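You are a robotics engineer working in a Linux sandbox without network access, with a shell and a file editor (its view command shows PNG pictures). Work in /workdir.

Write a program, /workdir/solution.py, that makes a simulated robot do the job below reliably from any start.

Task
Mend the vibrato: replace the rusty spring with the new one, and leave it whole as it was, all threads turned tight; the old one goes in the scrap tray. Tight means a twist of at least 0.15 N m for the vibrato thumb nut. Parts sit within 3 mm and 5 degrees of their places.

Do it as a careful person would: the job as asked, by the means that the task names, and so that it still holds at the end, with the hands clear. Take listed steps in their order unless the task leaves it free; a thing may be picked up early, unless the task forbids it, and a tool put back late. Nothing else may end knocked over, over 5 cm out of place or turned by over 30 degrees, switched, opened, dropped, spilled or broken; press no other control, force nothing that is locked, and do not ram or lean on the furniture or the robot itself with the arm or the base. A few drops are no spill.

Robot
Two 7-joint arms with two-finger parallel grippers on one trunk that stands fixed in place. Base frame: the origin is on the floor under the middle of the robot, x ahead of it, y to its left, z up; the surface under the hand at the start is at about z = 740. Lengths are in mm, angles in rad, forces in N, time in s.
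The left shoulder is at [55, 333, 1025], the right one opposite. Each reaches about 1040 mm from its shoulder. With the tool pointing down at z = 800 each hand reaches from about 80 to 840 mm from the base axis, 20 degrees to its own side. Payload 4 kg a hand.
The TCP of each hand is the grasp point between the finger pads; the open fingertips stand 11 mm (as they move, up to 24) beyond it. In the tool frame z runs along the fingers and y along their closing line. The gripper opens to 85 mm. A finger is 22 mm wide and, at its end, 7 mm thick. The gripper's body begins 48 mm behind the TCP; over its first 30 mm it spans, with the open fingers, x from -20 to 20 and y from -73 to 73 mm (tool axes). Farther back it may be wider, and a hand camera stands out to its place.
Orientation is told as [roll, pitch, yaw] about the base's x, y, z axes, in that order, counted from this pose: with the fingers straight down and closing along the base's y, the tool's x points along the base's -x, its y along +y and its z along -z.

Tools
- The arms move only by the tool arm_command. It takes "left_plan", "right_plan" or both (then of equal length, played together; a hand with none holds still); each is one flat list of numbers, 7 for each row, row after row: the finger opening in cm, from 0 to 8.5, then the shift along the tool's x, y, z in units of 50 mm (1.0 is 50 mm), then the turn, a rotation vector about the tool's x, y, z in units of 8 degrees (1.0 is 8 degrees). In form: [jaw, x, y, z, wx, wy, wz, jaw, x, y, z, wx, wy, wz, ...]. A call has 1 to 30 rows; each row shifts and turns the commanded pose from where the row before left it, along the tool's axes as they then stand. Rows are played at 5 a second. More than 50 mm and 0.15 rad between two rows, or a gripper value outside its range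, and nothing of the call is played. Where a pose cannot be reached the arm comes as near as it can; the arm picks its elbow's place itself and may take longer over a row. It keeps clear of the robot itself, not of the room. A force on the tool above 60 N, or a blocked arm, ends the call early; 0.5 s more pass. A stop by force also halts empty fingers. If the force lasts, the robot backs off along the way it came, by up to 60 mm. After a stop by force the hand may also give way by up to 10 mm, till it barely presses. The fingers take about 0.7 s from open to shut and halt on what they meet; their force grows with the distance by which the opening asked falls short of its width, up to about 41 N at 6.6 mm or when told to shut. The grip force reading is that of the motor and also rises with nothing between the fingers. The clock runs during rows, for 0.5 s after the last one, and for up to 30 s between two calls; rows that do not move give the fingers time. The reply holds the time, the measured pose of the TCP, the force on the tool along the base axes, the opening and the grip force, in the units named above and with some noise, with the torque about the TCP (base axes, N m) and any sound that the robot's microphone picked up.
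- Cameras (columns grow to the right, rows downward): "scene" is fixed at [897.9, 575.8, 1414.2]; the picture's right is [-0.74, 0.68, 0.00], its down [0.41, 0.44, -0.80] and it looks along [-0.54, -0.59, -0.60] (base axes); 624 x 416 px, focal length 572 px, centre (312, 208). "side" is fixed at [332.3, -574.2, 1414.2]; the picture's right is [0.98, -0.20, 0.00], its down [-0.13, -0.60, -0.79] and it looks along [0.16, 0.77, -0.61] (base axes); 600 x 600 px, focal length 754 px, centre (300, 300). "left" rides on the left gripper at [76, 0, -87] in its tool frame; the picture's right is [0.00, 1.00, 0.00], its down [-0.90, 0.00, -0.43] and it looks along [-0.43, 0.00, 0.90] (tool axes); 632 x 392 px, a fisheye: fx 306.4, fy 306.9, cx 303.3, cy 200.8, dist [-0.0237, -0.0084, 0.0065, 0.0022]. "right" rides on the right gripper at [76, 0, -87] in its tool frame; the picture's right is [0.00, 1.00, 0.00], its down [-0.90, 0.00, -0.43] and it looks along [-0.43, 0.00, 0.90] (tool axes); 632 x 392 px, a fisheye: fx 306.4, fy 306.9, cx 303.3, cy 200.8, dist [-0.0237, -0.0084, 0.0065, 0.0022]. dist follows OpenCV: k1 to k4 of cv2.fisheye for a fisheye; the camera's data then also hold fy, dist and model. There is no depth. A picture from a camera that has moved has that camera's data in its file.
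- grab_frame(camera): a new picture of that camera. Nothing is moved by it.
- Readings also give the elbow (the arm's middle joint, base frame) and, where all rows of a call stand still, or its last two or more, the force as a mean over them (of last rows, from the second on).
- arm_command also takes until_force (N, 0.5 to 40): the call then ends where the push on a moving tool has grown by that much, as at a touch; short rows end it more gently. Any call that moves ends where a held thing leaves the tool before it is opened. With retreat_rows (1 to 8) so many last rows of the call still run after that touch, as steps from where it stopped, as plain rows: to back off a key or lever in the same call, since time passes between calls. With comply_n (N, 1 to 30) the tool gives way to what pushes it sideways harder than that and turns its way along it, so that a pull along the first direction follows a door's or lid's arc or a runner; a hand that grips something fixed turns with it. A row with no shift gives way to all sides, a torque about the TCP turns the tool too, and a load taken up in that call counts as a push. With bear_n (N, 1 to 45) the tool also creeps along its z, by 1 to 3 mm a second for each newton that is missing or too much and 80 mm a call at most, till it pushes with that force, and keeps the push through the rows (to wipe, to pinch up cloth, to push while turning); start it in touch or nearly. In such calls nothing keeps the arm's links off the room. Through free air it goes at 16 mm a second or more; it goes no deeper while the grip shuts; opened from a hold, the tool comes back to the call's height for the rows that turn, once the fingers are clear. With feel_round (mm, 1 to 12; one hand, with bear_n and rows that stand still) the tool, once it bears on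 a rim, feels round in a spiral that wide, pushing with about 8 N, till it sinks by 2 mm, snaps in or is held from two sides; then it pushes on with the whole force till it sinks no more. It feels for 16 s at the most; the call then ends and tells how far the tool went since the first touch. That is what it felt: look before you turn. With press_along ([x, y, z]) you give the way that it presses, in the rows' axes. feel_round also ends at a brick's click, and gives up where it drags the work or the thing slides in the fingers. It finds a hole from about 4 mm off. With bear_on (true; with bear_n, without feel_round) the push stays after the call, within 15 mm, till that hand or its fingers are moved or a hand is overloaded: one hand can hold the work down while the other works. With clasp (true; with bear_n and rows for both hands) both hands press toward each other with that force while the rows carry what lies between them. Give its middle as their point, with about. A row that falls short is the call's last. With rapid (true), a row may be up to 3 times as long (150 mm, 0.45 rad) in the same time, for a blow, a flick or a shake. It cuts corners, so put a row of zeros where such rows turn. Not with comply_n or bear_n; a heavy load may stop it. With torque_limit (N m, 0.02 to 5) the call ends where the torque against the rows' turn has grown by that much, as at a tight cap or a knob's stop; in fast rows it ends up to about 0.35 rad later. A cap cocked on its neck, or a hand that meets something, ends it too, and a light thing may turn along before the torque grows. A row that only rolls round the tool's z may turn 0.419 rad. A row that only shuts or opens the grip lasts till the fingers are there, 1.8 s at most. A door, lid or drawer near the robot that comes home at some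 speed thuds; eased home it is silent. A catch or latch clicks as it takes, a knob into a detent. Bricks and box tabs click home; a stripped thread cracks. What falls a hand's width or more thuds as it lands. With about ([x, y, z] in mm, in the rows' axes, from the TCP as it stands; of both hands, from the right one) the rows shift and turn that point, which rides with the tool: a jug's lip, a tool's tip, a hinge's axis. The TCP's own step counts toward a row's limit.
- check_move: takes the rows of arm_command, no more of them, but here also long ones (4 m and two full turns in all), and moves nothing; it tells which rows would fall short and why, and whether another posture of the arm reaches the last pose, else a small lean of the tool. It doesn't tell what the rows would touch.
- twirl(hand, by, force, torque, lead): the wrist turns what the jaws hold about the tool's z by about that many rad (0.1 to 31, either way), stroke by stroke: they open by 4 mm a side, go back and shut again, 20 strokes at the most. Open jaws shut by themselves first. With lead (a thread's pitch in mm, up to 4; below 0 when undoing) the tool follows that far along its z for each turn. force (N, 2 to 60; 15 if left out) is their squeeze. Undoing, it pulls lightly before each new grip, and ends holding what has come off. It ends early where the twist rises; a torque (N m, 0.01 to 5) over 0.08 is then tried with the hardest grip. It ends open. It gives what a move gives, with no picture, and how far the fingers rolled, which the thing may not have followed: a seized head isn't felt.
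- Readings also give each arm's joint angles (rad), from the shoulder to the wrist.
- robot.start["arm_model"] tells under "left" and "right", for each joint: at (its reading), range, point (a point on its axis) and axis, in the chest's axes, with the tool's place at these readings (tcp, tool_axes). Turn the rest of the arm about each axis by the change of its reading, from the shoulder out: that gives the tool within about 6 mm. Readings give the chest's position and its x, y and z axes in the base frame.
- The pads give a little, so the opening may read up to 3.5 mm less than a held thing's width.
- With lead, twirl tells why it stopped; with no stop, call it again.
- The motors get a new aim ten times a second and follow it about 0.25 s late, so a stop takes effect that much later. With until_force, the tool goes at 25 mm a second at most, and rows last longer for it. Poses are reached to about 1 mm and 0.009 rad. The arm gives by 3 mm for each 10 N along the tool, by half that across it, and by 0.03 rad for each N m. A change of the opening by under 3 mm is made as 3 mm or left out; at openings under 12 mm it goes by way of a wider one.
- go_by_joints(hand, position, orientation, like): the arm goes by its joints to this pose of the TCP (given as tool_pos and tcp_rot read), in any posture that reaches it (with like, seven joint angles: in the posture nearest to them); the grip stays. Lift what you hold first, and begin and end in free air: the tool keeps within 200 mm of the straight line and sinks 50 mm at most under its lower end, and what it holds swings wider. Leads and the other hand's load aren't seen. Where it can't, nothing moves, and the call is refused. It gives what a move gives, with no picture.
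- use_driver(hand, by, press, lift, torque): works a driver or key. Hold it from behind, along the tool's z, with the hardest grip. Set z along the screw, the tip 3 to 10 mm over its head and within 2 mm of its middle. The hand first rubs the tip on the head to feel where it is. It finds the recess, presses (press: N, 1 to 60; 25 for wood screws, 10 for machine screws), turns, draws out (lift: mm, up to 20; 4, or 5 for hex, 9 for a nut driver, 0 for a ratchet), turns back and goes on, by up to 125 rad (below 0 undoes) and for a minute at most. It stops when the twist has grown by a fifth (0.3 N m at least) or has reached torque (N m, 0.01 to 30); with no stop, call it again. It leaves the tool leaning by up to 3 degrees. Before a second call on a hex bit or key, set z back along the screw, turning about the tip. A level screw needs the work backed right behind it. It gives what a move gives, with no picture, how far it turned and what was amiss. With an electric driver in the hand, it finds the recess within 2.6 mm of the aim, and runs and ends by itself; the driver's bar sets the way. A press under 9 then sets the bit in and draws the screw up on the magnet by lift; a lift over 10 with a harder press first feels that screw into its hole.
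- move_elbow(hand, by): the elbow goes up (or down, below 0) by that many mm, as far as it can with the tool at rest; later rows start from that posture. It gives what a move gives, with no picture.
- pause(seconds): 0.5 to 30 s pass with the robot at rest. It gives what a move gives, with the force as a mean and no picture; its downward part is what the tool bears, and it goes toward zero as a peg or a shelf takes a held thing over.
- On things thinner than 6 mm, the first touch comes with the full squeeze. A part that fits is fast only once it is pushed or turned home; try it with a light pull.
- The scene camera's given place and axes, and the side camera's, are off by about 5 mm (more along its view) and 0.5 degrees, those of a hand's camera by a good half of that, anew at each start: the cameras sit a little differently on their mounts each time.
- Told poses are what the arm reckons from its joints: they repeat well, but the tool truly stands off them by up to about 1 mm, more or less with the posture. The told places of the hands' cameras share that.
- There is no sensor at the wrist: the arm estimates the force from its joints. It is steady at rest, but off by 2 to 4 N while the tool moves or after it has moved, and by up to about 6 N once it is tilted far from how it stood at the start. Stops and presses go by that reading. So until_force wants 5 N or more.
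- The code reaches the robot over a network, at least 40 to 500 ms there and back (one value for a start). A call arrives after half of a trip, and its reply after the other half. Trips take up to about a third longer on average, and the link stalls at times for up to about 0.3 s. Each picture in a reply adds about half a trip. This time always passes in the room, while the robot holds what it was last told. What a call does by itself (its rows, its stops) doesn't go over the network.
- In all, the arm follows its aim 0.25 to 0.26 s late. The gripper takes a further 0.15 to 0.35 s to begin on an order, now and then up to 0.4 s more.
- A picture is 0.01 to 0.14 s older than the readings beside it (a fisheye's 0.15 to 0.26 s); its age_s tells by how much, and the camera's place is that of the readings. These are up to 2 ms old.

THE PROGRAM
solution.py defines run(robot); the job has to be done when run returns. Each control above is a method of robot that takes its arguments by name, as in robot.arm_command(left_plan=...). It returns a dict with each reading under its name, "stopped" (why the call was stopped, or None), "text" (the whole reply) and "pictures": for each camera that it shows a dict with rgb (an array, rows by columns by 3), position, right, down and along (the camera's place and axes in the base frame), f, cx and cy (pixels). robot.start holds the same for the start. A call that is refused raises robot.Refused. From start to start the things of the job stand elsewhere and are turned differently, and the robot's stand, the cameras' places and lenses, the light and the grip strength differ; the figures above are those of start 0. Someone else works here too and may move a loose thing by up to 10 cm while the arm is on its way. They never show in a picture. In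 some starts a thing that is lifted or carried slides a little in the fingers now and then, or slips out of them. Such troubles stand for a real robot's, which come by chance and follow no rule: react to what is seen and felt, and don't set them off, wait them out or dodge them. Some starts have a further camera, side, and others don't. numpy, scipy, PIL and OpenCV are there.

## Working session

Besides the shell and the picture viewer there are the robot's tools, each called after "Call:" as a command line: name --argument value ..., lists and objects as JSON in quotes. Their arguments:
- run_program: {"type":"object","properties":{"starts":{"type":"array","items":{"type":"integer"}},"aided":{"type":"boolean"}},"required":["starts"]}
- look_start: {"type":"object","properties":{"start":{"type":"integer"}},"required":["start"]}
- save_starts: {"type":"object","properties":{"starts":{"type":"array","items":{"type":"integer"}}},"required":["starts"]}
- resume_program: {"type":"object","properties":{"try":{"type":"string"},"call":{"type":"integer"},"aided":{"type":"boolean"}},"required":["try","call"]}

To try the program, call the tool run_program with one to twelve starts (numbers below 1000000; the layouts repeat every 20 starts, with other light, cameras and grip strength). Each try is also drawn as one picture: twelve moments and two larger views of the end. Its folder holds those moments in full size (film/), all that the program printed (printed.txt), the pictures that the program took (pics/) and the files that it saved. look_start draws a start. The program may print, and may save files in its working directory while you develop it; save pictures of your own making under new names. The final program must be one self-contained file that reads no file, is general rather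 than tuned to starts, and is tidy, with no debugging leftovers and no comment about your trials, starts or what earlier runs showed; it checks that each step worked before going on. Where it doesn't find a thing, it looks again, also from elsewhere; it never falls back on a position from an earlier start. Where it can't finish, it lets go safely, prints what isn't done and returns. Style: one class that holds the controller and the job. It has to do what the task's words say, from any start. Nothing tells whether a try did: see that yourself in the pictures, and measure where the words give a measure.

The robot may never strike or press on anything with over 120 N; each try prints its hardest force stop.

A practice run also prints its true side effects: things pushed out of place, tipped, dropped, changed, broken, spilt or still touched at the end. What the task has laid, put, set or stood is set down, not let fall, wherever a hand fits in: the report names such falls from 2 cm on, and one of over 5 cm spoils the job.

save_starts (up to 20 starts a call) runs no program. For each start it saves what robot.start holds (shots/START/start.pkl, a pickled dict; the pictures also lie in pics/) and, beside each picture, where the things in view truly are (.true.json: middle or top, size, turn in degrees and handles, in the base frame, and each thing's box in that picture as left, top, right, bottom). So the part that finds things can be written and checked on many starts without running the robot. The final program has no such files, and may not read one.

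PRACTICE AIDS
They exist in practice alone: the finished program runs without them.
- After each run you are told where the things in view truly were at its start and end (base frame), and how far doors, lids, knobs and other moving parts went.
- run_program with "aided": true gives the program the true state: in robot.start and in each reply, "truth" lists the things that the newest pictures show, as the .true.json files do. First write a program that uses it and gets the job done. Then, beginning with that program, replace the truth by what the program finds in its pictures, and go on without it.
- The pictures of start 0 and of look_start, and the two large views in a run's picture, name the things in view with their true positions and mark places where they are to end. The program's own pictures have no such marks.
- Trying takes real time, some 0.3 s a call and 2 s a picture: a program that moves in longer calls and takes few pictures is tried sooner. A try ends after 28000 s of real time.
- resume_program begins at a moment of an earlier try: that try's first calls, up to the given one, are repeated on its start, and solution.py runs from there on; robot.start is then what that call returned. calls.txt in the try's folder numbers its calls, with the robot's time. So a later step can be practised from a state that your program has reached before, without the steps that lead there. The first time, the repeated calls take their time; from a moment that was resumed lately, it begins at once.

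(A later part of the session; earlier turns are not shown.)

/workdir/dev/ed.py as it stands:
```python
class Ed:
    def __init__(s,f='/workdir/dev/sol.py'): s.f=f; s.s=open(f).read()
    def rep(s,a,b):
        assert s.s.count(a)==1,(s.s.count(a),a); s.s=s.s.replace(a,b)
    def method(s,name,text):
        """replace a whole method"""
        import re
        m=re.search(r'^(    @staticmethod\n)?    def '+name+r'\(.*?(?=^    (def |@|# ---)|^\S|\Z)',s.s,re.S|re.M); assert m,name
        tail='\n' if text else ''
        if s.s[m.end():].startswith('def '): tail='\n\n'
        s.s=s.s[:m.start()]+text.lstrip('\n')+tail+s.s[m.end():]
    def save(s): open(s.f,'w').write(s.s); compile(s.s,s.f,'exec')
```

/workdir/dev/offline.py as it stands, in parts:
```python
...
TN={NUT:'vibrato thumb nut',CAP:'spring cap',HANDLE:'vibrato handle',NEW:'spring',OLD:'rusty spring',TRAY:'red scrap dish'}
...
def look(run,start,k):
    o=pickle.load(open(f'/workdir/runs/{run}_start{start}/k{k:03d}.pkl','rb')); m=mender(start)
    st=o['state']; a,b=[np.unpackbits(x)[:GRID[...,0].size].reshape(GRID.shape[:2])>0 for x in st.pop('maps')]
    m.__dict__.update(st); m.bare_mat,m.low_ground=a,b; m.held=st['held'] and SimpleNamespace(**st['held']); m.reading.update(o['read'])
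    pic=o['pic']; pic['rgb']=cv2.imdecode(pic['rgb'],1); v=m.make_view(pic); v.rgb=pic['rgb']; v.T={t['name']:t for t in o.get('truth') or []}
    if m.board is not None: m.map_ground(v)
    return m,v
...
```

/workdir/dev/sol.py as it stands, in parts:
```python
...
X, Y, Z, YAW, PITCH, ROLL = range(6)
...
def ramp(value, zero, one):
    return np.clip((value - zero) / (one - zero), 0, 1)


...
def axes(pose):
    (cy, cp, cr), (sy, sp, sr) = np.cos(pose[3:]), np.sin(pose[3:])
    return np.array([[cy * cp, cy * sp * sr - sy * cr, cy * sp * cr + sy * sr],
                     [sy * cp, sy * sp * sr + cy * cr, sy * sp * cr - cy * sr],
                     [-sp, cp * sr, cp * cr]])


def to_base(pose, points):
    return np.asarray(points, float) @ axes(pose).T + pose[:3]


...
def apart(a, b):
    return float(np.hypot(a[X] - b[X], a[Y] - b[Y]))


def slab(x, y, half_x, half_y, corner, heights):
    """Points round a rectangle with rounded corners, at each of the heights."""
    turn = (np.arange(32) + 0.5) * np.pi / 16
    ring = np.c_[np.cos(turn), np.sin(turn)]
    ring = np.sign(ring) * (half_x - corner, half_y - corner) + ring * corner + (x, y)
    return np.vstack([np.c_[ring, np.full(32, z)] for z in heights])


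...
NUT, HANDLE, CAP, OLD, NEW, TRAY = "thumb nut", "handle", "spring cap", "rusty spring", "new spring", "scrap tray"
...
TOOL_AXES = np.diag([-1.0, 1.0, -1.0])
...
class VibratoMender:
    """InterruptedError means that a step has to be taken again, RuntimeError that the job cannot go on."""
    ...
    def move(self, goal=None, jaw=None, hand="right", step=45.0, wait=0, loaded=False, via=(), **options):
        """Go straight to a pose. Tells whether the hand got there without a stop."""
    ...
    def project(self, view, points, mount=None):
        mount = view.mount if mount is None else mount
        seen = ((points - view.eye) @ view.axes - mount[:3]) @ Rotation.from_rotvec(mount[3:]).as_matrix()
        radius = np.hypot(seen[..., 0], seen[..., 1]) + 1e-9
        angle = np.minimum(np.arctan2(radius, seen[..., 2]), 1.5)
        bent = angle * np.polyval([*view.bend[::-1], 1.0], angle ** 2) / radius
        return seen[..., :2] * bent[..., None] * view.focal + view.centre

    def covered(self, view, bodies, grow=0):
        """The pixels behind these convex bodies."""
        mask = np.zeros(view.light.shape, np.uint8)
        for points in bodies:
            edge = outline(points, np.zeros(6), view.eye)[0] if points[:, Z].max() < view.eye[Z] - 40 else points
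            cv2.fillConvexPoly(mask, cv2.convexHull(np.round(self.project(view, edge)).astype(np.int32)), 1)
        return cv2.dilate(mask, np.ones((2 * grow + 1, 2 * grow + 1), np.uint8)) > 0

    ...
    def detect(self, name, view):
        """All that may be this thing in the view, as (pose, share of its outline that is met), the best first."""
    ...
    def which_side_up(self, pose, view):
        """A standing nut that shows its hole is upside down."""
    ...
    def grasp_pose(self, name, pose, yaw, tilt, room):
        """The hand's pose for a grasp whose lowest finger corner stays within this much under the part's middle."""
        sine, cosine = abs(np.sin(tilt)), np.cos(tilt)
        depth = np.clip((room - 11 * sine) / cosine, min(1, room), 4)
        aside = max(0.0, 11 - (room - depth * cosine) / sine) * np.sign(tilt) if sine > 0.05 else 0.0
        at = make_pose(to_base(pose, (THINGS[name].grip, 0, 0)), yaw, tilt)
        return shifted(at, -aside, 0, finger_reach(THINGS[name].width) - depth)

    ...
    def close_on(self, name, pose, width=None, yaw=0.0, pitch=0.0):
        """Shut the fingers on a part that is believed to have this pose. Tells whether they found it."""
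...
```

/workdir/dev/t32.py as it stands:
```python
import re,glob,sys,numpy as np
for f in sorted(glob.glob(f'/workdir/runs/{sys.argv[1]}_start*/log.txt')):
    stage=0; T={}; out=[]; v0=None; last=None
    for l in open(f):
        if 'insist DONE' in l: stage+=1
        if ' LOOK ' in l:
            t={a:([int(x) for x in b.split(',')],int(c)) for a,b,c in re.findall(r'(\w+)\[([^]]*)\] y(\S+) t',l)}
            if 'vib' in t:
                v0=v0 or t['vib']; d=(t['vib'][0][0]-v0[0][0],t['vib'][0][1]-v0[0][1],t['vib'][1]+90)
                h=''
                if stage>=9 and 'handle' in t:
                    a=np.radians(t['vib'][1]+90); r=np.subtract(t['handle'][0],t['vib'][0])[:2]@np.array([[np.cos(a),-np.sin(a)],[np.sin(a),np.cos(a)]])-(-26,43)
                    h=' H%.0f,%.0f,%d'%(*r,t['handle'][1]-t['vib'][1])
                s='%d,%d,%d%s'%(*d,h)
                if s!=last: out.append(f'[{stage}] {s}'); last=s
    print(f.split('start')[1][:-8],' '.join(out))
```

```bash
cd /workdir/dev; cat > /tmp/e1.py <<'EOF'
from ed import Ed
e=Ed()
e.rep('''                return np.concatenate([((self.project(v, to_base(moved, p), v.mount + change[6:12]) - e) * n).sum(axis=1)
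                                       for v, p, e, n, _ in marks]) + blur
''','''                return blur + np.concatenate([
                    ((self.project(shot, to_base(moved, own), shot.mount + change[6:12]) - edge) * normal).sum(axis=1)
                    for shot, own, edge, normal, _ in marks])
''')
e.rep('''        mask = cv2.morphologyEx(mask, cv2.MORPH_OPEN, np.ones({OLD: (5, 5), NEW: (5, 5), CAP: (1, 1)}.get(name, (3, 3))))
''','''        thinnest = {OLD: 5, NEW: 5, CAP: 1}.get(name, 3)
        mask = cv2.morphologyEx(mask, cv2.MORPH_OPEN, np.ones((thinnest, thinnest)))
''')
e.rep('''        across, along = np.square(np.gradient(cv2.remap(view.light, *cv2.split(pixels), cv2.INTER_LINEAR))).sum(axis=(1, 2))
''','''        stripes = cv2.remap(view.light, *cv2.split(pixels), cv2.INTER_LINEAR)
        across, along = np.square(np.gradient(stripes)).sum(axis=(1, 2))
''')
e.rep('''        inside, rim, around = (self.covered(view, bodies, grow) & np.isfinite(view.features[name]) for grow in (0, 3, 6))
        inside, around = (view.features[name][mask].sum() / (mask.sum() + 10) for mask in (inside, around & ~rim))
''','''        image = view.features[name]
        inside, rim, around = (self.covered(view, bodies, grow) & np.isfinite(image) for grow in (0, 3, 6))
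        inside, around = (image[mask].sum() / (mask.sum() + 10) for mask in (inside, around & ~rim))
''')
e.rep('''"""Find a handle that lies or leans on the vibrato by what sticks out beyond the plate. None if there is none."""''',
      '''"""The pose of a handle that lies or leans on the vibrato, from what sticks out beyond the plate, or None."""''')
e.rep('''            hole, face = (np.round(self.project(view, to_base(pose, slab(0, 0, r, r, r, (6,))))).astype(int)
                          for r in (1.5, 7))
            hole, face = (np.median(view.light[np.clip(p[:, 1], 0, len(view.light) - 1), p[:, 0]]) for p in (hole, face))
''','''            rings = [self.project(view, to_base(pose, slab(0, 0, r, r, r, (6,)))) for r in (1.5, 7)]
            hole, face = np.median(cv2.remap(view.light, *cv2.split(np.float32(rings)), cv2.INTER_NEAREST), axis=1)
''')
e.rep('''            ways = [(yaw, pitch * np.sign(self.nut_axis @ (np.cos(yaw), np.sin(yaw), 0)), 0.0) for yaw, pitch, _ in ways]
''','''            ways = [(yaw, pitch * np.sign(self.nut_axis[:2] @ (np.cos(yaw), np.sin(yaw))), 0.0)
                    for yaw, pitch, _ in ways]
''')
e.rep('''        if (touch is not None and touch > hand[Z] + 3) or not self.close_on(name, near, plan.width, plan.yaw, plan.pitch):
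''','''        blocked = touch is not None and touch > hand[Z] + 3
        if blocked or not self.close_on(name, near, plan.width, plan.yaw, plan.pitch):
''')
e.rep('''    def rows(self, start, goal, jaw, step):
        way = goal - start
''','''    def rows(self, start, goal, jaw, step, most=np.inf):
        """The rows of a plan for a straight move."""
        way = goal - start
''')
e.rep('''        count = max(1, int(np.ceil(max(length / step, np.linalg.norm(way[3:]) / (0.4 if only_rolls else 0.14)))))
''','''        needed = max(length / step, np.linalg.norm(way[3:]) / (0.4 if only_rolls else 0.14))
        count = int(np.clip(np.ceil(needed), 1, most))
''')
e.rep('''        rows = self.rows(start, over, self.jaw["right"], 45)
        if len(rows) > 25:
            way = over - start
            frames = [start + way * i / 25 for i in range(26)]
            rows = [[self.jaw["right"] / 10, *((b - a)[:3] @ axes(a) @ TOOL_AXES / 50),
                     *(Rotation.from_matrix((axes(a) @ TOOL_AXES).T @ axes(b) @ TOOL_AXES).as_rotvec() / np.radians(8))]
                    for a, b in zip(frames, frames[1:])]
        rows += self.rows(over, goal, self.jaw["right"], 45)[:5]
''','''        jaw = self.jaw["right"]
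        rows = self.rows(start, over, jaw, 45, most=25) + self.rows(over, goal, jaw, 45, most=5)
''')
e.rep('''            "rust": 100 * ramp(warmth, 0.06, 0.14) * ramp(blue / view.mat_light, 0.34, 0.26)
                    * ramp(green - blue - 0.1 * ramp(shade, 0.5, 0.8) * (red - blue)
                           - 0.05 * (red - blue), -1, 5),
''','''            "rust": 100 * ramp(warmth, 0.06, 0.14) * ramp(blue / view.mat_light, 0.34, 0.26)
                    * ramp(green - blue - (0.05 + 0.1 * ramp(shade, 0.5, 0.8)) * (red - blue), -1, 5),
''')
e.save()
EOF
PYTHONPATH=. python /tmp/e1.py; awk 'length>120 {print FILENAME": "FNR": "$0}' sol.py
cat > t34.py <<'EOF'
import ast,collections
t=ast.parse(open('sol.py').read())
for f in ast.walk(t):
    if isinstance(f,ast.FunctionDef):
        st={n.id for n in ast.walk(f) if isinstance(n,ast.Name) and isinstance(n.ctx,ast.Store)}|{a.arg for a in f.args.args}
        ld={n.id for n in ast.walk(f) if isinstance(n,ast.Name) and isinstance(n.ctx,ast.Load)}
        u=st-ld-{'_'}
        if u: print(f.name,u)
use=collections.Counter([n.id for n in ast.walk(t) if isinstance(n,ast.Name) and isinstance(n.ctx,ast.Load)]+[n.attr for n in ast.walk(t) if isinstance(n,ast.Attribute) and isinstance(n.ctx,ast.Load)])
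names=[f.name for f in ast.walk(t) if isinstance(f,ast.FunctionDef)]+[n.id for s in t.body if isinstance(s,ast.Assign) for n in ast.walk(s) if isinstance(n,ast.Name) and isinstance(n.ctx,ast.Store)]+[n.attr for n in ast.walk(t) if isinstance(n,ast.Attribute) and isinstance(n.ctx,ast.Store)]
print([n for n in set(names) if not use[n]])
EOF
python t34.py; grep -n 'features\[\|"table"\|"cool"\|"warm"\|"red"' sol.py | cut -c1-100 | head -30; cat offline.py | head -50
```

```text
rows {'self'}
project {'self'}
grasp_pose {'self'}
insist {'self'}
['__init__', 'ROLL']
147:VIBRATO = [(slab(5, -26, 99.9, 59.9, 1, (4, 28.6)), "warm"), (slab(-12.9, -26, 75.2, 44.2, 13, (
149:NUT_IN_PLACE = [(slab(0, 0, 11, 11, 11, (83, 84)), "cool")]
165:    TRAY: SimpleNamespace(pieces=[slab(0, 0, 55, 42.5, 7, (-13, 13))], colour="red", height=26, 
498:            "warm": red - blue, "cool": blue - red, "bright": green, "dark": -green,
499:            "mat": 100 * mat, "table": 100 * table,
506:            "red": 100 * ramp(redness, 0.16, 0.22)}
527:        mat = self.plan_view(view, view.features["mat"], self.site[Z])
528:        table = self.plan_view(view, view.features["table"], self.site[Z] - BOARD_HEIGHT)
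549:                offsets, found, seen = edge_offsets(view.features[feature], pixels, normals, rea
584:        images = [sum(np.nan_to_num(self.plan_view(view, view.features[feature], level + height,
663:        mat = np.any([self.plan_view(view, view.features["mat"], level) > 50 for view in views],
698:        image = view.features[THINGS[name].colour].copy()
710:        view.features[name] = image if name == HANDLE else solid(image)
726:        mask = (self.plan_view(view, view.features[name], height) > 50).astype(np.uint8)
788:        image = view.features[name]
810:                inside = [view.features[HANDLE][self.covered(view, bodies)] for view in views]
import sys,pickle,glob,time,numpy as np,cv2
sys.path.insert(0,'/workdir/dev')
import sol
from sol import *
np.set_printoptions(precision=2,suppress=True,linewidth=170)
class R: pass
def mender(start=0):
    r=R(); r.start=pickle.load(open(f'/workdir/shots/{start%20}/start.pkl','rb')); return VibratoMender(r)
def loadview(m,f):
    o=pickle.load(open(f,'rb')); m.reading.update(o['read']); m.jaw={h:m.reading[h+'_grip_width'] for h in('left','right')}; m.aim={h:m.measured(h) for h in m.aim}
    v=m.make_view(o['pic']); v.rgb=o['pic']['rgb']; v.T={t['name']:t for t in o.get('truth') or []}; return v
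def draw(m,v,items,s=2,feature=None):
    im=v.rgb.copy() if feature is None else np.dstack([np.nan_to_num(v.features[feature]*2.5,nan=c) for c in(0,0,90)]).astype(np.uint8)
    im[v.hidden]=im[v.hidden]*.6+np.array([0,0,90])*.4
    im=cv2.resize(im,None,fx=s,fy=s,interpolation=cv2.INTER_CUBIC)
    for pieces,pose in items:
        for p in pieces:
            for u in m.project(v,to_base(pose,outline(p,pose,v.eye)[0])): cv2.circle(im,(int((u[0]+.5)*s),int((u[1]+.5)*s)),1,(255,0,255),-1)
    return im
def mont(ims,cols,f='/tmp/a.png'):
    h=max(i.shape[0] for i in ims);w=max(i.shape[1] for i in ims); M=np.zeros((h*((len(ims)+cols-1)//cols),w*cols,3),np.uint8)
    for k,i in enumerate(ims): M[k//cols*h:k//cols*h+i.shape[0],k%cols*w:k%cols*w+i.shape[1]]=i if i.ndim==3 else i[...,None]
    cv2.imwrite(f,M[...,::-1])
def stock(s,extra=('v4',)):
    d=f'/workdir/runs/009_start{s}' if s else '/workdir/runs/005_start0'
    m=mender(s); vs=[loadview(m,f'{d}/v{i}.pkl') for i in range(4)]
    r=m.spot_vibrato(vs)
    m.site,share=m.fit(VIBRATO+NUT_IN_PLACE,r,vs,(X,Y,Z,YAW),(12,8,5,3,3),calibrate=True)
    level=753.
    m.mount[:3]+=(0,0,level-m.site[Z])@vs[0].axes; m.site[Z]=level
    m.site,share=m.fit(VIBRATO+NUT_IN_PLACE,m.site,vs,(X,Y,YAW),(3,3),calibrate=True)
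    if s: vs+=[loadview(m,f'{d}/{e}.pkl') for e in extra]
    mat = np.any([m.plan_view(view, view.features["mat"], level) > 50 for view in vs], axis=0)
    mat = cv2.morphologyEx(mat.astype(np.uint8), cv2.MORPH_OPEN, np.ones((5, 5), np.uint8))
    _, labels, stats, _ = cv2.connectedComponentsWithStats(mat)
    mat = GRID[labels == 1 + stats[1:, cv2.CC_STAT_AREA].argmax()]
    centre, size, angle = cv2.minAreaRect(mat.astype(np.float32))
    m.board = (*centre, np.radians(angle), size[0] / 2 + 4, size[1] / 2 + 4, level)
    for v in vs: m.map_ground(v)
    m.share=share; m.dir=d
    return m,vs
TN={NUT:'vibrato thumb nut',CAP:'spring cap',HANDLE:'vibrato handle',NEW:'spring',OLD:'rusty spring',TRAY:'red scrap dish'}
_m={}
def look(run,start,k):
    o=pickle.load(open(f'/workdir/runs/{run}_start{start}/k{k:03d}.pkl','rb')); m=mender(start)
    st=o['state']; a,b=[np.unpackbits(x)[:GRID[...,0].size].reshape(GRID.shape[:2])>0 for x in st.pop('maps')]
    m.__dict__.update(st); m.bare_mat,m.low_ground=a,b; m.held=st['held'] and SimpleNamespace(**st['held']); m.reading.update(o['read'])
    pic=o['pic']; pic['rgb']=cv2.imdecode(pic['rgb'],1); v=m.make_view(pic); v.rgb=pic['rgb']; v.T={t['name']:t for t in o.get('truth') or []}
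    if m.board is not None: m.map_ground(v)
    return m,v
```

```bash
cd /workdir/dev; export OMP_NUM_THREADS=1; cat > /tmp/e1.py <<'EOF'
from ed import Ed
e=Ed()
e.rep("    def rows(self, start, goal, jaw, step, most=np.inf):","    @staticmethod\n    def rows(start, goal, jaw, step, most=np.inf):")
e.rep("    def project(self, view, points, mount=None):","    @staticmethod\n    def project(view, points, mount=None):")
e.rep("    def grasp_pose(self, name, pose, yaw, tilt, room):","    @staticmethod\n    def grasp_pose(name, pose, yaw, tilt, room):")
e.save()
EOF
PYTHONPATH=. python /tmp/e1.py
cat > t35.py <<'EOF'
from offline import *
import re, sol_024
n=0;bad=[]
for d in sorted(glob.glob('/workdir/runs/0[12][467]_start*')):
    run,s=re.search(r'(\d+)_start(\d+)',d).groups()
    L=open(d+'/log.txt').read().split('\n')
    for i,l in enumerate(L):
        if 'LOOK look<look_at<find' in l and i+1<len(L) and '> detect thumb nut [' in L[i+1]:
            k=int(l.split()[0]); m,v=look(run,int(s),k); t=v.T.get(TN[NUT])
            if not t or 20<t['tilt']<160: continue
            f=m.detect(NUT,v)
            if not f or f[0][0][PITCH] or apart(f[0][0],t['centre'])>6 or apart(f[0][0],v.eye)>.8*(v.eye[2]-f[0][0][2]): continue
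            a=m.which_side_up(f[0][0],v)[PITCH]; b=sol_024.VibratoMender.which_side_up(m,f[0][0],v)[PITCH]; n+=1
            if a!=b or (a>1)!=(t['tilt']>90): bad.append((run,s,k,a,b,t['tilt']))
print(n,bad)
EOF
time python t35.py; cat mk.sh
```

```text
54 []
#!/bin/bash
cat /workdir/dev/sol.py /workdir/dev/harness.py > /workdir/solution.py; python -m py_compile /workdir/solution.py
real	0m23.121s
user	0m21.797s
sys	0m1.748s
```

```bash
cd /workdir/dev; ./mk.sh
```

```text
(no output)
```

Call:
run_program --starts '[1037,1000,1001,1002,1003,1004,1005,1006,1007,1008,1009,1011]' --aided true

```text
start 1037: the program ran to its end; ended at 597 s after 302 calls; force stops 0; side effects: none; picture: runs/025_start1037/film.png
truly, at the start (base frame, mm): spring middle [407.0, -217.0, 766.0], turned 77.0 degrees; spring cap middle [370.0, 5.0, 818.0], turned -90.0 degrees; vibrato handle middle [370.0, 53.0, 824.0], turned -90.0 degrees; vibrato thumb nut middle [370.0, 5.0, 833.0], turned -90.0 degrees; rusty spring middle [370.0, 5.0, 802.0], turned -90.0 degrees; scrap tray top [518.0, -151.0, 757.0], turned -95.0 degrees; red scrap dish middle [518.0, -151.0, 766.0], turned -95.0 degrees; vibrato leaflet middle [707.0, -65.0, 873.0], turned -92.0 degrees; spring vibrato middle [396.0, 10.0, 793.0], turned -90.0 degrees; vibrato work board middle [376.0, 35.0, 750.0], turned -90.0 degrees; flannel middle [665.0, 333.0, 760.0], its own corners [[660.0, 436.0, 741.0], [599.0, 326.0, 742.0], [670.0, 209.0, 754.0], [735.0, 430.0, 741.0]], 30% lying open
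truly, at the end (base frame, mm): spring middle [368.0, 1.0, 802.0], turned 77.0 degrees; spring cap middle [368.0, 1.0, 818.0], turned -98.0 degrees; vibrato handle middle [366.0, 49.0, 824.0], turned -88.0 degrees; vibrato thumb nut middle [368.0, 1.0, 833.0], turned 25.0 degrees; rusty spring middle [518.0, -151.0, 770.0], turned -96.0 degrees; scrap tray top [518.0, -151.0, 757.0], turned -95.0 degrees; spring vibrato middle [394.0, 7.0, 793.0], turned -89.0 degrees; vibrato work board middle [376.0, 35.0, 750.0], turned -90.0 degrees; red scrap dish middle [518.0, -151.0, 766.0], turned -95.0 degrees; flannel middle [665.0, 333.0, 760.0], its own corners [[660.0, 436.0, 741.0], [599.0, 326.0, 742.0], [670.0, 209.0, 754.0], [735.0, 430.0, 741.0]], 30% lying open; vibrato leaflet middle [707.0, -65.0, 873.0], turned -92.0 degrees
Trying again: the thumb nut slipped out of the fingers.
Trying again: the thumb nut slipped out of the fingers.
Trying again: the spring cap is not where it was a moment ago.
Trying again: the handle slipped out of the fingers.
Trying again: the handle slipped out of the fingers.
Trying again: the thumb nut slipped out of the fingers.
The vibrato is mended.

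start 1000: the program ran to its end; ended at 605 s after 254 calls; force stops 0; side effects: none; picture: runs/025_start1000/film.png
truly, at the start (base frame, mm): spring middle [482.0, -58.0, 766.0], turned 78.0 degrees; spring cap middle [420.0, 155.0, 818.0], turned -90.0 degrees; vibrato handle middle [420.0, 203.0, 824.0], turned -90.0 degrees; vibrato thumb nut middle [420.0, 155.0, 833.0], turned -90.0 degrees; rusty spring middle [420.0, 155.0, 802.0], turned -90.0 degrees; scrap tray top [351.0, -50.0, 757.0], turned -90.0 degrees; red scrap dish middle [351.0, -50.0, 766.0], turned -90.0 degrees; flannel middle [715.0, 483.0, 760.0], its own corners [[710.0, 586.0, 741.0], [649.0, 476.0, 742.0], [720.0, 359.0, 754.0], [785.0, 580.0, 741.0]], 30% lying open; spring vibrato middle [446.0, 160.0, 793.0], turned -90.0 degrees; vibrato work board middle [426.0, 185.0, 750.0], turned -90.0 degrees; vibrato leaflet middle [735.0, 41.0, 873.0], turned -84.0 degrees
truly, at the end (base frame, mm): spring middle [420.0, 151.0, 802.0], turned 72.0 degrees; spring cap middle [419.0, 150.0, 818.0], turned -92.0 degrees; vibrato handle middle [418.0, 198.0, 824.0], turned -89.0 degrees; vibrato thumb nut middle [419.0, 151.0, 833.0], turned 48.0 degrees; rusty spring middle [351.0, -50.0, 770.0], turned -90.0 degrees; scrap tray top [351.0, -50.0, 757.0], turned -90.0 degrees; spring vibrato middle [445.0, 156.0, 793.0], turned -89.0 degrees; vibrato work board middle [426.0, 185.0, 750.0], turned -90.0 degrees; red scrap dish middle [351.0, -50.0, 766.0], turned -90.0 degrees; vibrato leaflet middle [735.0, 41.0, 873.0], turned -84.0 degrees; flannel middle [715.0, 483.0, 760.0], its own corners [[710.0, 586.0, 741.0], [649.0, 476.0, 742.0], [720.0, 359.0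, 754.0], [785.0, 580.0, 741.0]], 30% lying open
Trying again: the new spring slipped out of the fingers.
Trying again: the new spring seems to have slid in the fingers.
The vibrato is mended.

start 1001: the program ran to its end; ended at 531 s after 258 calls; force stops 0; side effects: vibrato spring old was dropped, not set down; picture: runs/025_start1001/film.png
truly, at the start (base frame, mm): spring middle [368.0, -131.0, 766.0], turned 97.0 degrees; spring cap middle [370.0, 5.0, 818.0], turned -90.0 degrees; vibrato handle middle [370.0, 53.0, 824.0], turned -90.0 degrees; vibrato thumb nut middle [370.0, 5.0, 833.0], turned -90.0 degrees; rusty spring middle [370.0, 5.0, 802.0], turned -90.0 degrees; scrap tray top [273.0, 18.0, 757.0], turned 98.0 degrees; spring vibrato middle [396.0, 10.0, 793.0], turned -90.0 degrees; flannel middle [665.0, 333.0, 760.0], its own corners [[660.0, 436.0, 741.0], [599.0, 326.0, 742.0], [670.0, 209.0, 754.0], [735.0, 430.0, 741.0]], 30% lying open; vibrato work board middle [376.0, 35.0, 750.0], turned -90.0 degrees; vibrato leaflet middle [706.0, -83.0, 873.0], turned -82.0 degrees; red scrap dish middle [273.0, 18.0, 766.0], turned 98.0 degrees
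truly, at the end (base frame, mm): spring middle [365.0, 8.0, 802.0], turned -9.0 degrees; spring cap middle [366.0, 7.0, 818.0], turned -89.0 degrees; vibrato handle middle [366.0, 55.0, 824.0], turned -91.0 degrees; vibrato thumb nut middle [366.0, 8.0, 833.0], turned -46.0 degrees; rusty spring middle [273.0, 20.0, 770.0], turned -125.0 degrees; scrap tray top [273.0, 18.0, 757.0], turned 98.0 degrees; spring vibrato middle [392.0, 13.0, 793.0], turned -91.0 degrees; vibrato work board middle [376.0, 35.0, 750.0], turned -90.0 degrees; red scrap dish middle [273.0, 18.0, 766.0], turned 98.0 degrees; flannel middle [665.0, 333.0, 760.0], its own corners [[660.0, 436.0, 741.0], [599.0, 326.0, 742.0], [670.0, 209.0, 754.0], [735.0, 430.0, 741.0]], 30% lying open; vibrato leaflet middle [706.0, -83.0, 873.0], turned -82.0 degrees
Trying again: the rusty spring slipped out of the fingers.
Trying again: the spring cap slipped out of the fingers.
The vibrato is mended.

start 1002: the program ran to its end; ended at 693 s after 336 calls; force stops 0; side effects: none; picture: runs/025_start1002/film.png
truly, at the start (base frame, mm): spring middle [576.0, -90.0, 766.0], turned -92.0 degrees; spring cap middle [520.0, 155.0, 818.0], turned -90.0 degrees; vibrato handle middle [520.0, 203.0, 824.0], turned -90.0 degrees; vibrato thumb nut middle [520.0, 155.0, 833.0], turned -90.0 degrees; rusty spring middle [520.0, 155.0, 802.0], turned -90.0 degrees; scrap tray top [451.0, -50.0, 757.0], turned -90.0 degrees; red scrap dish middle [451.0, -50.0, 766.0], turned -90.0 degrees; spring vibrato middle [546.0, 160.0, 793.0], turned -90.0 degrees; vibrato work board middle [526.0, 185.0, 750.0], turned -90.0 degrees
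truly, at the end (base frame, mm): spring middle [519.0, 154.0, 802.0], turned 17.0 degrees; spring cap middle [519.0, 154.0, 818.0], turned -93.0 degrees; vibrato handle middle [519.0, 202.0, 824.0], turned -91.0 degrees; vibrato thumb nut middle [518.0, 154.0, 833.0], turned 61.0 degrees; rusty spring middle [452.0, -50.0, 770.0], turned -76.0 degrees; scrap tray top [451.0, -50.0, 757.0], turned -90.0 degrees; spring vibrato middle [544.0, 159.0, 793.0], turned -90.0 degrees; vibrato work board middle [526.0, 185.0, 750.0], turned -90.0 degrees; red scrap dish middle [451.0, -50.0, 766.0], turned -90.0 degrees; flannel middle [815.0, 483.0, 760.0], its own corners [[810.0, 586.0, 741.0], [749.0, 476.0, 742.0], [820.0, 359.0, 754.0], [885.0, 580.0, 741.0]], 30% lying open; vibrato leaflet middle [859.0, 89.0, 873.0], turned -89.0 degrees
Trying again: the handle slipped out of the fingers.
Trying again: the new spring slipped out of the fingers.
Trying again: the new spring is not on the stud.
Trying again: the new spring slipped out of the fingers.
Trying again: the right hand did not get where it was sent.
Trying again: the right hand did not get where it was sent.
Trying again: the new spring would not go home.
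The vibrato is mended.

start 1003: the program ran to its end; ended at 608 s after 273 calls; force stops 0; side effects: none; picture: runs/025_start1003/film.png
truly, at the start (base frame, mm): spring middle [559.0, -93.0, 752.0], turned -86.0 degrees; spring cap middle [370.0, 105.0, 818.0], turned -90.0 degrees; vibrato handle middle [370.0, 153.0, 824.0], turned -90.0 degrees; vibrato thumb nut middle [370.0, 105.0, 833.0], turned -90.0 degrees; rusty spring middle [370.0, 105.0, 802.0], turned -90.0 degrees; scrap tray top [367.0, -112.0, 757.0], turned -51.0 degrees; red scrap dish middle [367.0, -112.0, 766.0], turned -51.0 degrees; flannel middle [665.0, 433.0, 760.0], its own corners [[660.0, 536.0, 741.0], [599.0, 426.0, 742.0], [670.0, 309.0, 754.0], [735.0, 530.0, 741.0]], 30% lying open; spring vibrato middle [396.0, 110.0, 793.0], turned -90.0 degrees; vibrato work board middle [376.0, 135.0, 750.0], turned -90.0 degrees; vibrato leaflet middle [718.0, 81.0, 873.0], turned -97.0 degrees
truly, at the end (base frame, mm): spring middle [369.0, 107.0, 802.0], turned -166.0 degrees; spring cap middle [369.0, 106.0, 818.0], turned -92.0 degrees; vibrato handle middle [370.0, 154.0, 824.0], turned -91.0 degrees; vibrato thumb nut middle [369.0, 106.0, 833.0], turned 51.0 degrees; rusty spring middle [368.0, -112.0, 770.0], turned -51.0 degrees; scrap tray top [367.0, -112.0, 757.0], turned -51.0 degrees; spring vibrato middle [395.0, 111.0, 793.0], turned -90.0 degrees; vibrato work board middle [376.0, 135.0, 750.0], turned -90.0 degrees; red scrap dish middle [367.0, -112.0, 766.0], turned -51.0 degrees; flannel middle [665.0, 433.0, 760.0], its own corners [[660.0, 536.0, 741.0], [599.0, 426.0, 742.0], [670.0, 309.0, 754.0], [735.0, 530.0, 741.0]],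 30% lying open; vibrato leaflet middle [718.0, 81.0, 873.0], turned -97.0 degrees
Trying again: the thumb nut slipped out of the fingers.
Trying again: the thumb nut slipped out of the fingers.
The vibrato is mended.

start 1004: the program ran to its end; ended at 780 s after 417 calls; force stops 0; side effects: none; picture: runs/025_start1004/film.png
truly, at the start (base frame, mm): spring middle [532.0, -49.0, 766.0], turned -172.0 degrees; spring cap middle [420.0, 105.0, 818.0], turned -90.0 degrees; vibrato handle middle [420.0, 153.0, 824.0], turned -90.0 degrees; vibrato thumb nut middle [420.0, 105.0, 833.0], turned -90.0 degrees; rusty spring middle [420.0, 105.0, 802.0], turned -90.0 degrees; scrap tray top [485.0, -150.0, 757.0], turned -175.0 degrees; red scrap dish middle [485.0, -150.0, 766.0], turned -175.0 degrees; spring vibrato middle [446.0, 110.0, 793.0], turned -90.0 degrees; vibrato work board middle [426.0, 135.0, 750.0], turned -90.0 degrees; vibrato leaflet middle [727.0, 82.0, 873.0], turned -99.0 degrees; flannel middle [715.0, 433.0, 760.0], its own corners [[710.0, 536.0, 741.0], [649.0, 426.0, 742.0], [720.0, 309.0, 754.0], [785.0, 530.0, 741.0]], 30% lying open
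truly, at the end (base frame, mm): spring middle [416.0, 98.0, 802.0], turned -158.0 degrees; spring cap middle [415.0, 99.0, 820.0], turned -79.0 degrees; vibrato handle middle [412.0, 146.0, 816.0], turned -86.0 degrees; vibrato thumb nut middle [415.0, 99.0, 837.0], turned 23.0 degrees; rusty spring middle [484.0, -150.0, 770.0], turned -85.0 degrees; scrap tray top [485.0, -150.0, 757.0], turned -175.0 degrees; spring vibrato middle [440.0, 110.0, 793.0], turned -77.0 degrees; vibrato work board middle [426.0, 135.0, 750.0], turned -90.0 degrees; red scrap dish middle [485.0, -150.0, 766.0], turned -175.0 degrees; vibrato leaflet middle [727.0, 82.0, 873.0], turned -99.0 degrees; flannel middle [715.0, 433.0, 760.0], its own corners [[710.0, 536.0, 741.0], [649.0, 426.0, 742.0], [720.0, 309.0, 754.0], [785.0, 530.0, 741.0]], 30% lying open
Trying again: the thumb nut slipped out of the fingers.
Trying again: the thumb nut slipped out of the fingers.
Trying again: the thumb nut slipped out of the fingers.
Trying again: the nut would not take the thread.
Trying again: the thumb nut slipped out of the fingers.
Stopped: the nut is tight but stands 4 mm too high. Not done: tighten the thumb nut.

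start 1005: the program ran to its end; ended at 402 s after 278 calls; force stops 0; side effects: none; picture: runs/025_start1005/film.png
truly, at the start (base frame, mm): spring middle [541.0, -177.0, 753.0], turned 118.0 degrees; spring cap middle [370.0, 5.0, 818.0], turned -90.0 degrees; vibrato handle middle [370.0, 53.0, 824.0], turned -90.0 degrees; vibrato thumb nut middle [370.0, 5.0, 833.0], turned -90.0 degrees; rusty spring middle [370.0, 5.0, 802.0], turned -90.0 degrees; scrap tray top [301.0, -200.0, 757.0], turned -90.0 degrees; spring vibrato middle [396.0, 10.0, 793.0], turned -90.0 degrees; vibrato work board middle [376.0, 35.0, 750.0], turned -90.0 degrees; red scrap dish middle [301.0, -200.0, 766.0], turned -90.0 degrees; vibrato leaflet middle [718.0, -22.0, 873.0], turned -84.0 degrees; flannel middle [665.0, 333.0, 760.0], its own corners [[660.0, 436.0, 741.0], [599.0, 326.0, 742.0], [670.0, 209.0, 754.0], [735.0, 430.0, 741.0]], 30% lying open
truly, at the end (base frame, mm): spring middle [541.0, -177.0, 753.0], turned 118.0 degrees; spring cap middle [389.0, -133.0, 756.0], turned -89.0 degrees; vibrato handle middle [277.0, 86.0, 756.0], turned -89.0 degrees; vibrato thumb nut middle [284.0, -55.0, 759.0], turned 157.0 degrees; rusty spring middle [491.0, 120.0, 766.0], turned 1.0 degrees; scrap tray top [301.0, -199.0, 757.0], turned -90.0 degrees; spring vibrato middle [395.0, 9.0, 793.0], turned -89.0 degrees; vibrato work board middle [376.0, 35.0, 750.0], turned -90.0 degrees; vibrato leaflet middle [718.0, -22.0, 873.0], turned -84.0 degrees; flannel middle [665.0, 333.0, 760.0], its own corners [[660.0, 436.0, 741.0], [599.0, 326.0, 742.0], [670.0, 209.0, 754.0], [735.0, 430.0, 741.0]], 30% lying open; red scrap dish middle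 [301.0, -199.0, 766.0], turned -90.0 degrees
Trying again: the handle slipped out of the fingers.
Trying again: there is something in the way.
Trying again: there is something in the way.
Trying again: there is something in the way.
Trying again: there is something in the way.
Trying again: there is something in the way.
Trying again: there is something in the way.
Trying again: there is something in the way.
Trying again: there is something in the way.
Trying again: there is something in the way.
Trying again: there is something in the way.
Trying again: there is something in the way.
Trying again: there is something in the way.
Trying again: there is something in the way.
Trying again: there is something in the way.
Stopped: too many tries went wrong. Not done: put the rusty spring in the scrap tray; put on the new spring; put the spring cap back; put the handle back; screw the thumb nut on; tighten the thumb nut.
Trying again: there is something in the way.
Trying again: there is something in the way.
Trying again: there is something in the way.
Trying again: there is something in the way.
Trying again: there is something in the way.
Trying again: there is something in the way.
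Trying again: there is something in the way.
Could not lay the part aside: there is no free place for the rusty spring.

start 1006: the program ran to its end; ended at 546 s after 272 calls; force stops 0; side effects: none; picture: runs/025_start1006/film.png
truly, at the start (base frame, mm): spring middle [601.0, -85.0, 766.0], turned -21.0 degrees; spring cap middle [470.0, 105.0, 818.0], turned -90.0 degrees; vibrato handle middle [470.0, 153.0, 824.0], turned -90.0 degrees; vibrato thumb nut middle [470.0, 105.0, 833.0], turned -90.0 degrees; rusty spring middle [470.0, 105.0, 802.0], turned -90.0 degrees; scrap tray top [474.0, -117.0, 757.0], turned 168.0 degrees; red scrap dish middle [474.0, -117.0, 766.0], turned 168.0 degrees; spring vibrato middle [496.0, 110.0, 793.0], turned -90.0 degrees; vibrato work board middle [476.0, 135.0, 750.0], turned -90.0 degrees
truly, at the end (base frame, mm): spring middle [469.0, 101.0, 802.0], turned 38.0 degrees; spring cap middle [469.0, 102.0, 820.0], turned -21.0 degrees; vibrato handle middle [438.0, 137.0, 816.0], turned -50.0 degrees; vibrato thumb nut middle [468.0, 102.0, 837.0], turned -9.0 degrees; rusty spring middle [475.0, -118.0, 770.0], turned -101.0 degrees; scrap tray top [474.0, -117.0, 757.0], turned 168.0 degrees; spring vibrato middle [483.0, 124.0, 793.0], turned -45.0 degrees; vibrato work board middle [476.0, 135.0, 750.0], turned -90.0 degrees; red scrap dish middle [474.0, -117.0, 766.0], turned 168.0 degrees; vibrato leaflet middle [800.0, -25.0, 873.0], turned -86.0 degrees; flannel middle [765.0, 434.0, 760.0], its own corners [[760.0, 536.0, 741.0], [699.0, 426.0, 742.0], [770.0, 310.0, 754.0], [835.0, 530.0, 741.0]], 30% lying open
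Trying again: the thumb nut slipped out of the fingers.
Trying again: the thumb nut slipped out of the fingers.
Stopped: the nut is tight but stands 4 mm too high. Not done: tighten the thumb nut.

start 1007: the program ran to its end; ended at 615 s after 271 calls; force stops 0; side effects: none; picture: runs/025_start1007/film.png
truly, at the start (base frame, mm): spring middle [464.0, -185.0, 766.0], turned -146.0 degrees; spring cap middle [420.0, 55.0, 818.0], turned -90.0 degrees; vibrato handle middle [420.0, 103.0, 824.0], turned -90.0 degrees; vibrato thumb nut middle [420.0, 55.0, 833.0], turned -90.0 degrees; rusty spring middle [420.0, 55.0, 802.0], turned -90.0 degrees; scrap tray top [351.0, -150.0, 757.0], turned -90.0 degrees; spring vibrato middle [446.0, 60.0, 793.0], turned -90.0 degrees; red scrap dish middle [351.0, -150.0, 766.0], turned -90.0 degrees; vibrato work board middle [426.0, 85.0, 750.0], turned -90.0 degrees; vibrato leaflet middle [710.0, -40.0, 873.0], turned -85.0 degrees; flannel middle [715.0, 384.0, 760.0], its own corners [[710.0, 486.0, 741.0], [649.0, 376.0, 742.0], [720.0, 259.0, 754.0], [785.0, 480.0, 741.0]], 30% lying open
truly, at the end (base frame, mm): spring middle [419.0, 59.0, 802.0], turned 130.0 degrees; spring cap middle [419.0, 59.0, 818.0], turned -91.0 degrees; vibrato handle middle [419.0, 105.0, 824.0], turned -91.0 degrees; vibrato thumb nut middle [419.0, 58.0, 833.0], turned 43.0 degrees; rusty spring middle [351.0, -150.0, 770.0], turned -90.0 degrees; scrap tray top [351.0, -150.0, 757.0], turned -90.0 degrees; spring vibrato middle [445.0, 63.0, 793.0], turned -91.0 degrees; vibrato work board middle [426.0, 85.0, 750.0], turned -90.0 degrees; red scrap dish middle [351.0, -150.0, 766.0], turned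 -90.0 degrees; vibrato leaflet middle [710.0, -40.0, 873.0], turned -85.0 degrees; flannel middle [715.0, 384.0, 760.0], its own corners [[710.0, 486.0, 741.0], [649.0, 376.0, 742.0], [720.0, 259.0, 754.0], [785.0, 480.0, 741.0]], 30% lying open
Trying again: the new spring slipped out of the fingers.
Trying again: the spring cap slipped out of the fingers.
Trying again: the spring cap is not on the stud.
The vibrato is mended.

start 1008: the program ran to its end; ended at 655 s after 263 calls; force stops 0; side effects: none; picture: runs/025_start1008/film.png
truly, at the start (base frame, mm): spring middle [533.0, -232.0, 766.0], turned 174.0 degrees; spring cap middle [420.0, 5.0, 818.0], turned -90.0 degrees; vibrato handle middle [420.0, 53.0, 824.0], turned -90.0 degrees; vibrato thumb nut middle [420.0, 5.0, 833.0], turned -90.0 degrees; rusty spring middle [420.0, 5.0, 802.0], turned -90.0 degrees; scrap tray top [426.0, -168.0, 757.0], turned -178.0 degrees; red scrap dish middle [426.0, -168.0, 766.0], turned -178.0 degrees; spring vibrato middle [446.0, 10.0, 793.0], turned -90.0 degrees; vibrato work board middle [426.0, 35.0, 750.0], turned -90.0 degrees; vibrato leaflet middle [757.0, -114.0, 873.0], turned -92.0 degrees; flannel middle [715.0, 334.0, 760.0], its own corners [[710.0, 436.0, 741.0], [649.0, 326.0, 742.0], [720.0, 209.0, 754.0], [785.0, 430.0, 741.0]], 30% lying open
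truly, at the end (base frame, mm): spring middle [415.0, 3.0, 802.0], turned 174.0 degrees; spring cap middle [416.0, 2.0, 818.0], turned -68.0 degrees; vibrato handle middle [414.0, 50.0, 824.0], turned -89.0 degrees; vibrato thumb nut middle [415.0, 3.0, 833.0], turned 86.0 degrees; rusty spring middle [425.0, -167.0, 770.0], turned -88.0 degrees; scrap tray top [426.0, -168.0, 757.0], turned -178.0 degrees; spring vibrato middle [441.0, 8.0, 793.0], turned -89.0 degrees; vibrato work board middle [426.0, 35.0, 750.0], turned -90.0 degrees; red scrap dish middle [426.0, -168.0, 766.0], turned -178.0 degrees; flannel middle [715.0, 334.0, 760.0], its own corners [[710.0, 436.0, 741.0], [649.0, 326.0, 742.0], [720.0, 209.0, 754.0], [785.0, 430.0, 741.0]], 30% lying open; vibrato leaflet middle [757.0, -114.0, 873.0], turned -92.0 degrees
Trying again: the thumb nut slipped out of the fingers.
Trying again: the spring cap slipped out of the fingers.
The vibrato is mended.

start 1009: the program ran to its end; ended at 354 s after 176 calls; force stops 0; side effects: vibrato nut on the floor; picture: runs/025_start1009/film.png
truly, at the start (base frame, mm): spring middle [541.0, -159.0, 766.0], turned 96.0 degrees; spring cap middle [420.0, -45.0, 818.0], turned -90.0 degrees; vibrato handle middle [420.0, 3.0, 824.0], turned -90.0 degrees; vibrato thumb nut middle [420.0, -45.0, 833.0], turned -90.0 degrees; rusty spring middle [420.0, -45.0, 802.0], turned -90.0 degrees; scrap tray top [351.0, -250.0, 757.0], turned -90.0 degrees; spring vibrato middle [446.0, -40.0, 793.0], turned -90.0 degrees; red scrap dish middle [351.0, -250.0, 766.0], turned -90.0 degrees; vibrato work board middle [426.0, -15.0, 750.0], turned -90.0 degrees; vibrato leaflet middle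 [762.0, -165.0, 873.0], turned -69.0 degrees
truly, at the end (base frame, mm): spring middle [541.0, -159.0, 766.0], turned 96.0 degrees; spring cap middle [421.0, -45.0, 819.0], turned -89.0 degrees; vibrato handle middle [419.0, 2.0, 816.0], turned -88.0 degrees; vibrato thumb nut middle [85.0, -328.0, 10.0], turned 55.0 degrees; rusty spring middle [421.0, -45.0, 802.0], turned -89.0 degrees; scrap tray top [351.0, -250.0, 757.0], turned -90.0 degrees; red scrap dish middle [351.0, -250.0, 766.0], turned -90.0 degrees; vibrato work board middle [426.0, -15.0, 750.0], turned -90.0 degrees; spring vibrato middle [447.0, -40.0, 793.0], turned -90.0 degrees; flannel middle [715.0, 284.0, 760.0], its own corners [[710.0, 386.0, 741.0], [649.0, 276.0, 742.0], [720.0, 159.0, 754.0], [785.0, 380.0, 741.0]], 30% lying open; vibrato leaflet middle [762.0, -165.0, 873.0], turned -69.0 degrees; care kit work board middle [466.0, -185.0, 576.0], turned -90.0 degrees
Trying again: the thumb nut slipped out of the fingers.
Trying again: the thumb nut is not where it was a moment ago.
Stopped: the thumb nut is nowhere to be seen. Not done: take off the thumb nut; take off the handle; take off the spring cap; put the rusty spring in the scrap tray; put on the new spring; put the spring cap back; put the handle back; screw the thumb nut on; tighten the thumb nut.

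start 1011: the program ran to its end; ended at 605 s after 296 calls; force stops 0; side effects: none; picture: runs/025_start1011/film.png
truly, at the start (base frame, mm): spring middle [556.0, -58.0, 766.0], turned -179.0 degrees; spring cap middle [420.0, 5.0, 818.0], turned -90.0 degrees; vibrato handle middle [420.0, 53.0, 824.0], turned -90.0 degrees; vibrato thumb nut middle [420.0, 5.0, 833.0], turned -90.0 degrees; rusty spring middle [420.0, 5.0, 802.0], turned -90.0 degrees; scrap tray top [505.0, -257.0, 757.0], turned 38.0 degrees; red scrap dish middle [505.0, -257.0, 766.0], turned 38.0 degrees; spring vibrato middle [446.0, 10.0, 793.0], turned -90.0 degrees; vibrato work board middle [426.0, 35.0, 750.0], turned -90.0 degrees; vibrato leaflet middle [733.0, -86.0, 873.0], turned -85.0 degrees
truly, at the end (base frame, mm): spring middle [421.0, 6.0, 802.0], turned 134.0 degrees; spring cap middle [421.0, 6.0, 818.0], turned 126.0 degrees; vibrato handle middle [421.0, 54.0, 824.0], turned -90.0 degrees; vibrato thumb nut middle [421.0, 6.0, 833.0], turned 69.0 degrees; rusty spring middle [506.0, -256.0, 770.0], turned -52.0 degrees; scrap tray top [506.0, -257.0, 757.0], turned 38.0 degrees; spring vibrato middle [447.0, 11.0, 793.0], turned -90.0 degrees; vibrato work board middle [426.0, 35.0, 750.0], turned -90.0 degrees; red scrap dish middle [506.0, -257.0, 766.0], turned 38.0 degrees; vibrato leaflet middle [733.0, -86.0, 873.0], turned -85.0 degrees; flannel middle [715.0, 334.0, 760.0], its own corners [[710.0, 436.0, 741.0], [649.0, 326.0, 742.0], [720.0, 209.0, 754.0], [785.0, 430.0, 741.0]], 30% lying open
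Trying again: the thumb nut slipped out of the fingers.
Trying again: the spring cap slipped out of the fingers.
Trying again: the spring cap is not on the stud.
The vibrato is mended.
```

```bash
cd /workdir/dev; for s in 1001 1002 1004 1005 1006 1009; do echo == $s; grep -n '!!' ../runs/025_start$s/log.txt | cut -c1-110 | head -12; wc -l < ../runs/025_start$s/log.txt; done; python t32.py 025
```

```text
== 1001
159:!! INJECTED drop rusty spring ['travel', 'look_at', 'find']
162:!! InterruptedError bring the rusty spring slipped out of the fingers
247:!! INJECTED drop spring cap ['travel', 'set_down', 'park']
250:!! InterruptedError bring the spring cap slipped out of the fingers
377
== 1002
132:!! InterruptedError bring the handle slipped out of the fingers
212:!! INJECTED drop new spring ['travel', 'hover_over_stud', 'put_on']
215:!! InterruptedError bring the new spring slipped out of the fingers
225:!! InterruptedError bring the new spring is not on the stud
261:!! INJECTED drop new spring ['travel', 'set_down', 'park']
264:!! InterruptedError bring the new spring slipped out of the fingers
288:!! InterruptedError bring the right hand did not get where it was sent
293:!! InterruptedError bring the right hand did not get where it was sent
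337:!! InterruptedError bring the new spring would not go home
494
== 1004
115:!! INJECTED drop thumb nut ['travel', 'set_down', 'park']
118:!! InterruptedError bring the thumb nut slipped out of the fingers
140:!! INJECTED drop thumb nut ['travel', 'set_down', 'park']
143:!! InterruptedError bring the thumb nut slipped out of the fingers
404:!! InterruptedError bring the thumb nut slipped out of the fingers
491:!! InterruptedError bring the nut would not take the thread
510:!! InterruptedError bring the thumb nut slipped out of the fingers
601:!! RuntimeError tighten the nut is tight but stands 4 mm too high
606
== 1005
124:!! INJECTED drop handle ['travel', 'set_down', 'park']
127:!! InterruptedError bring the handle slipped out of the fingers
179:!! INJECTED drop rusty spring ['travel', 'set_down', 'scrap']
185:!! InterruptedError bring there is something in the way
199:!! InterruptedError bring there is something in the way
213:!! InterruptedError bring there is something in the way
227:!! InterruptedError bring there is something in the way
241:!! InterruptedError bring there is something in the way
255:!! InterruptedError bring there is something in the way
269:!! InterruptedError bring there is something in the way
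283:!! InterruptedError bring there is something in the way
297:!! InterruptedError bring there is something in the way
425
== 1006
116:!! INJECTED drop thumb nut ['travel', 'set_down', 'park']
119:!! InterruptedError bring the thumb nut slipped out of the fingers
137:!! INJECTED drop thumb nut ['travel', 'set_down', 'park']
140:!! InterruptedError bring the thumb nut slipped out of the fingers
392:!! RuntimeError tighten the nut is tight but stands 4 mm too high
397
== 1009
100:!! INJECTED drop thumb nut ['travel', 'set_down', 'park']
103:!! InterruptedError bring the thumb nut slipped out of the fingers
182:!! InterruptedError bring the thumb nut is not where it was a moment ago
242:!! RuntimeError bring the thumb nut is nowhere to be seen
247
1000 [1] 0,0,0 [3] 0,-2,1 [9] 0,-2,1 H1,0,0 [10] -1,-3,1 H1,-1,-1
1001 [1] 0,0,0 [3] -2,1,0 [9] -2,1,0 H-1,0,0 [9] -2,1,0 H-1,-1,0 [10] -3,3,-1 H-1,-0,1
1002 [1] 0,0,0 [3] 0,1,0 [6] -1,-2,0 [9] -1,-2,0 H0,1,0 [9] -1,-2,0 H0,0,0 [10] -1,-1,0 H0,0,0
1003 [1] 0,0,0 [9] 0,0,0 H1,0,0 [9] 0,0,0 H1,-1,0 [10] 0,1,0 H0,0,-1
1004 [1] 0,0,0 [2] 0,-1,0 [9] 0,-1,0 H-1,0,1 [9] 0,-1,0 H-1,-1,1 [9] -6,2,13 H11,-4,-14 [10] -6,0,13 H6,-1,-8
1005 [1] 0,0,0 [3] -1,-1,1
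1006 [1] 0,0,0 [2] 0,-1,0 [9] 0,-1,0 H1,0,0 [9] 0,-1,0 H1,-1,0 [10] -10,15,43 H8,-2,-10 [10] -13,14,45 H4,-1,-5 [10] -13,14,45 H3,-2,-5
1007 [1] 0,0,0 [3] -1,1,-1 [9] -1,1,-1 H-1,-0,1 [10] -1,3,-1 H-1,-1,1
1008 [1] 0,0,0 [2] -1,0,0 [3] -1,-1,0 [4] -2,0,0 [9] -2,0,0 H0,-1,0 [10] -4,-2,1 H1,-1,-1 [10] -4,-2,1 H-1,-1,1
1009 [1] 0,0,0 [2] 1,0,0
1011 [1] 0,0,0 [2] 1,0,0 [9] 1,0,0 H0,0,0 [10] 1,1,0 H0,0,0
1037 [1] 0,0,0 [2] -1,-1,1 [9] -1,-1,1 H-0,0,0 [9] -1,-1,1 H-0,-1,0 [10] -2,-3,1 H-0,-1,0 [10] -2,-3,1 H-2,-1,2
```

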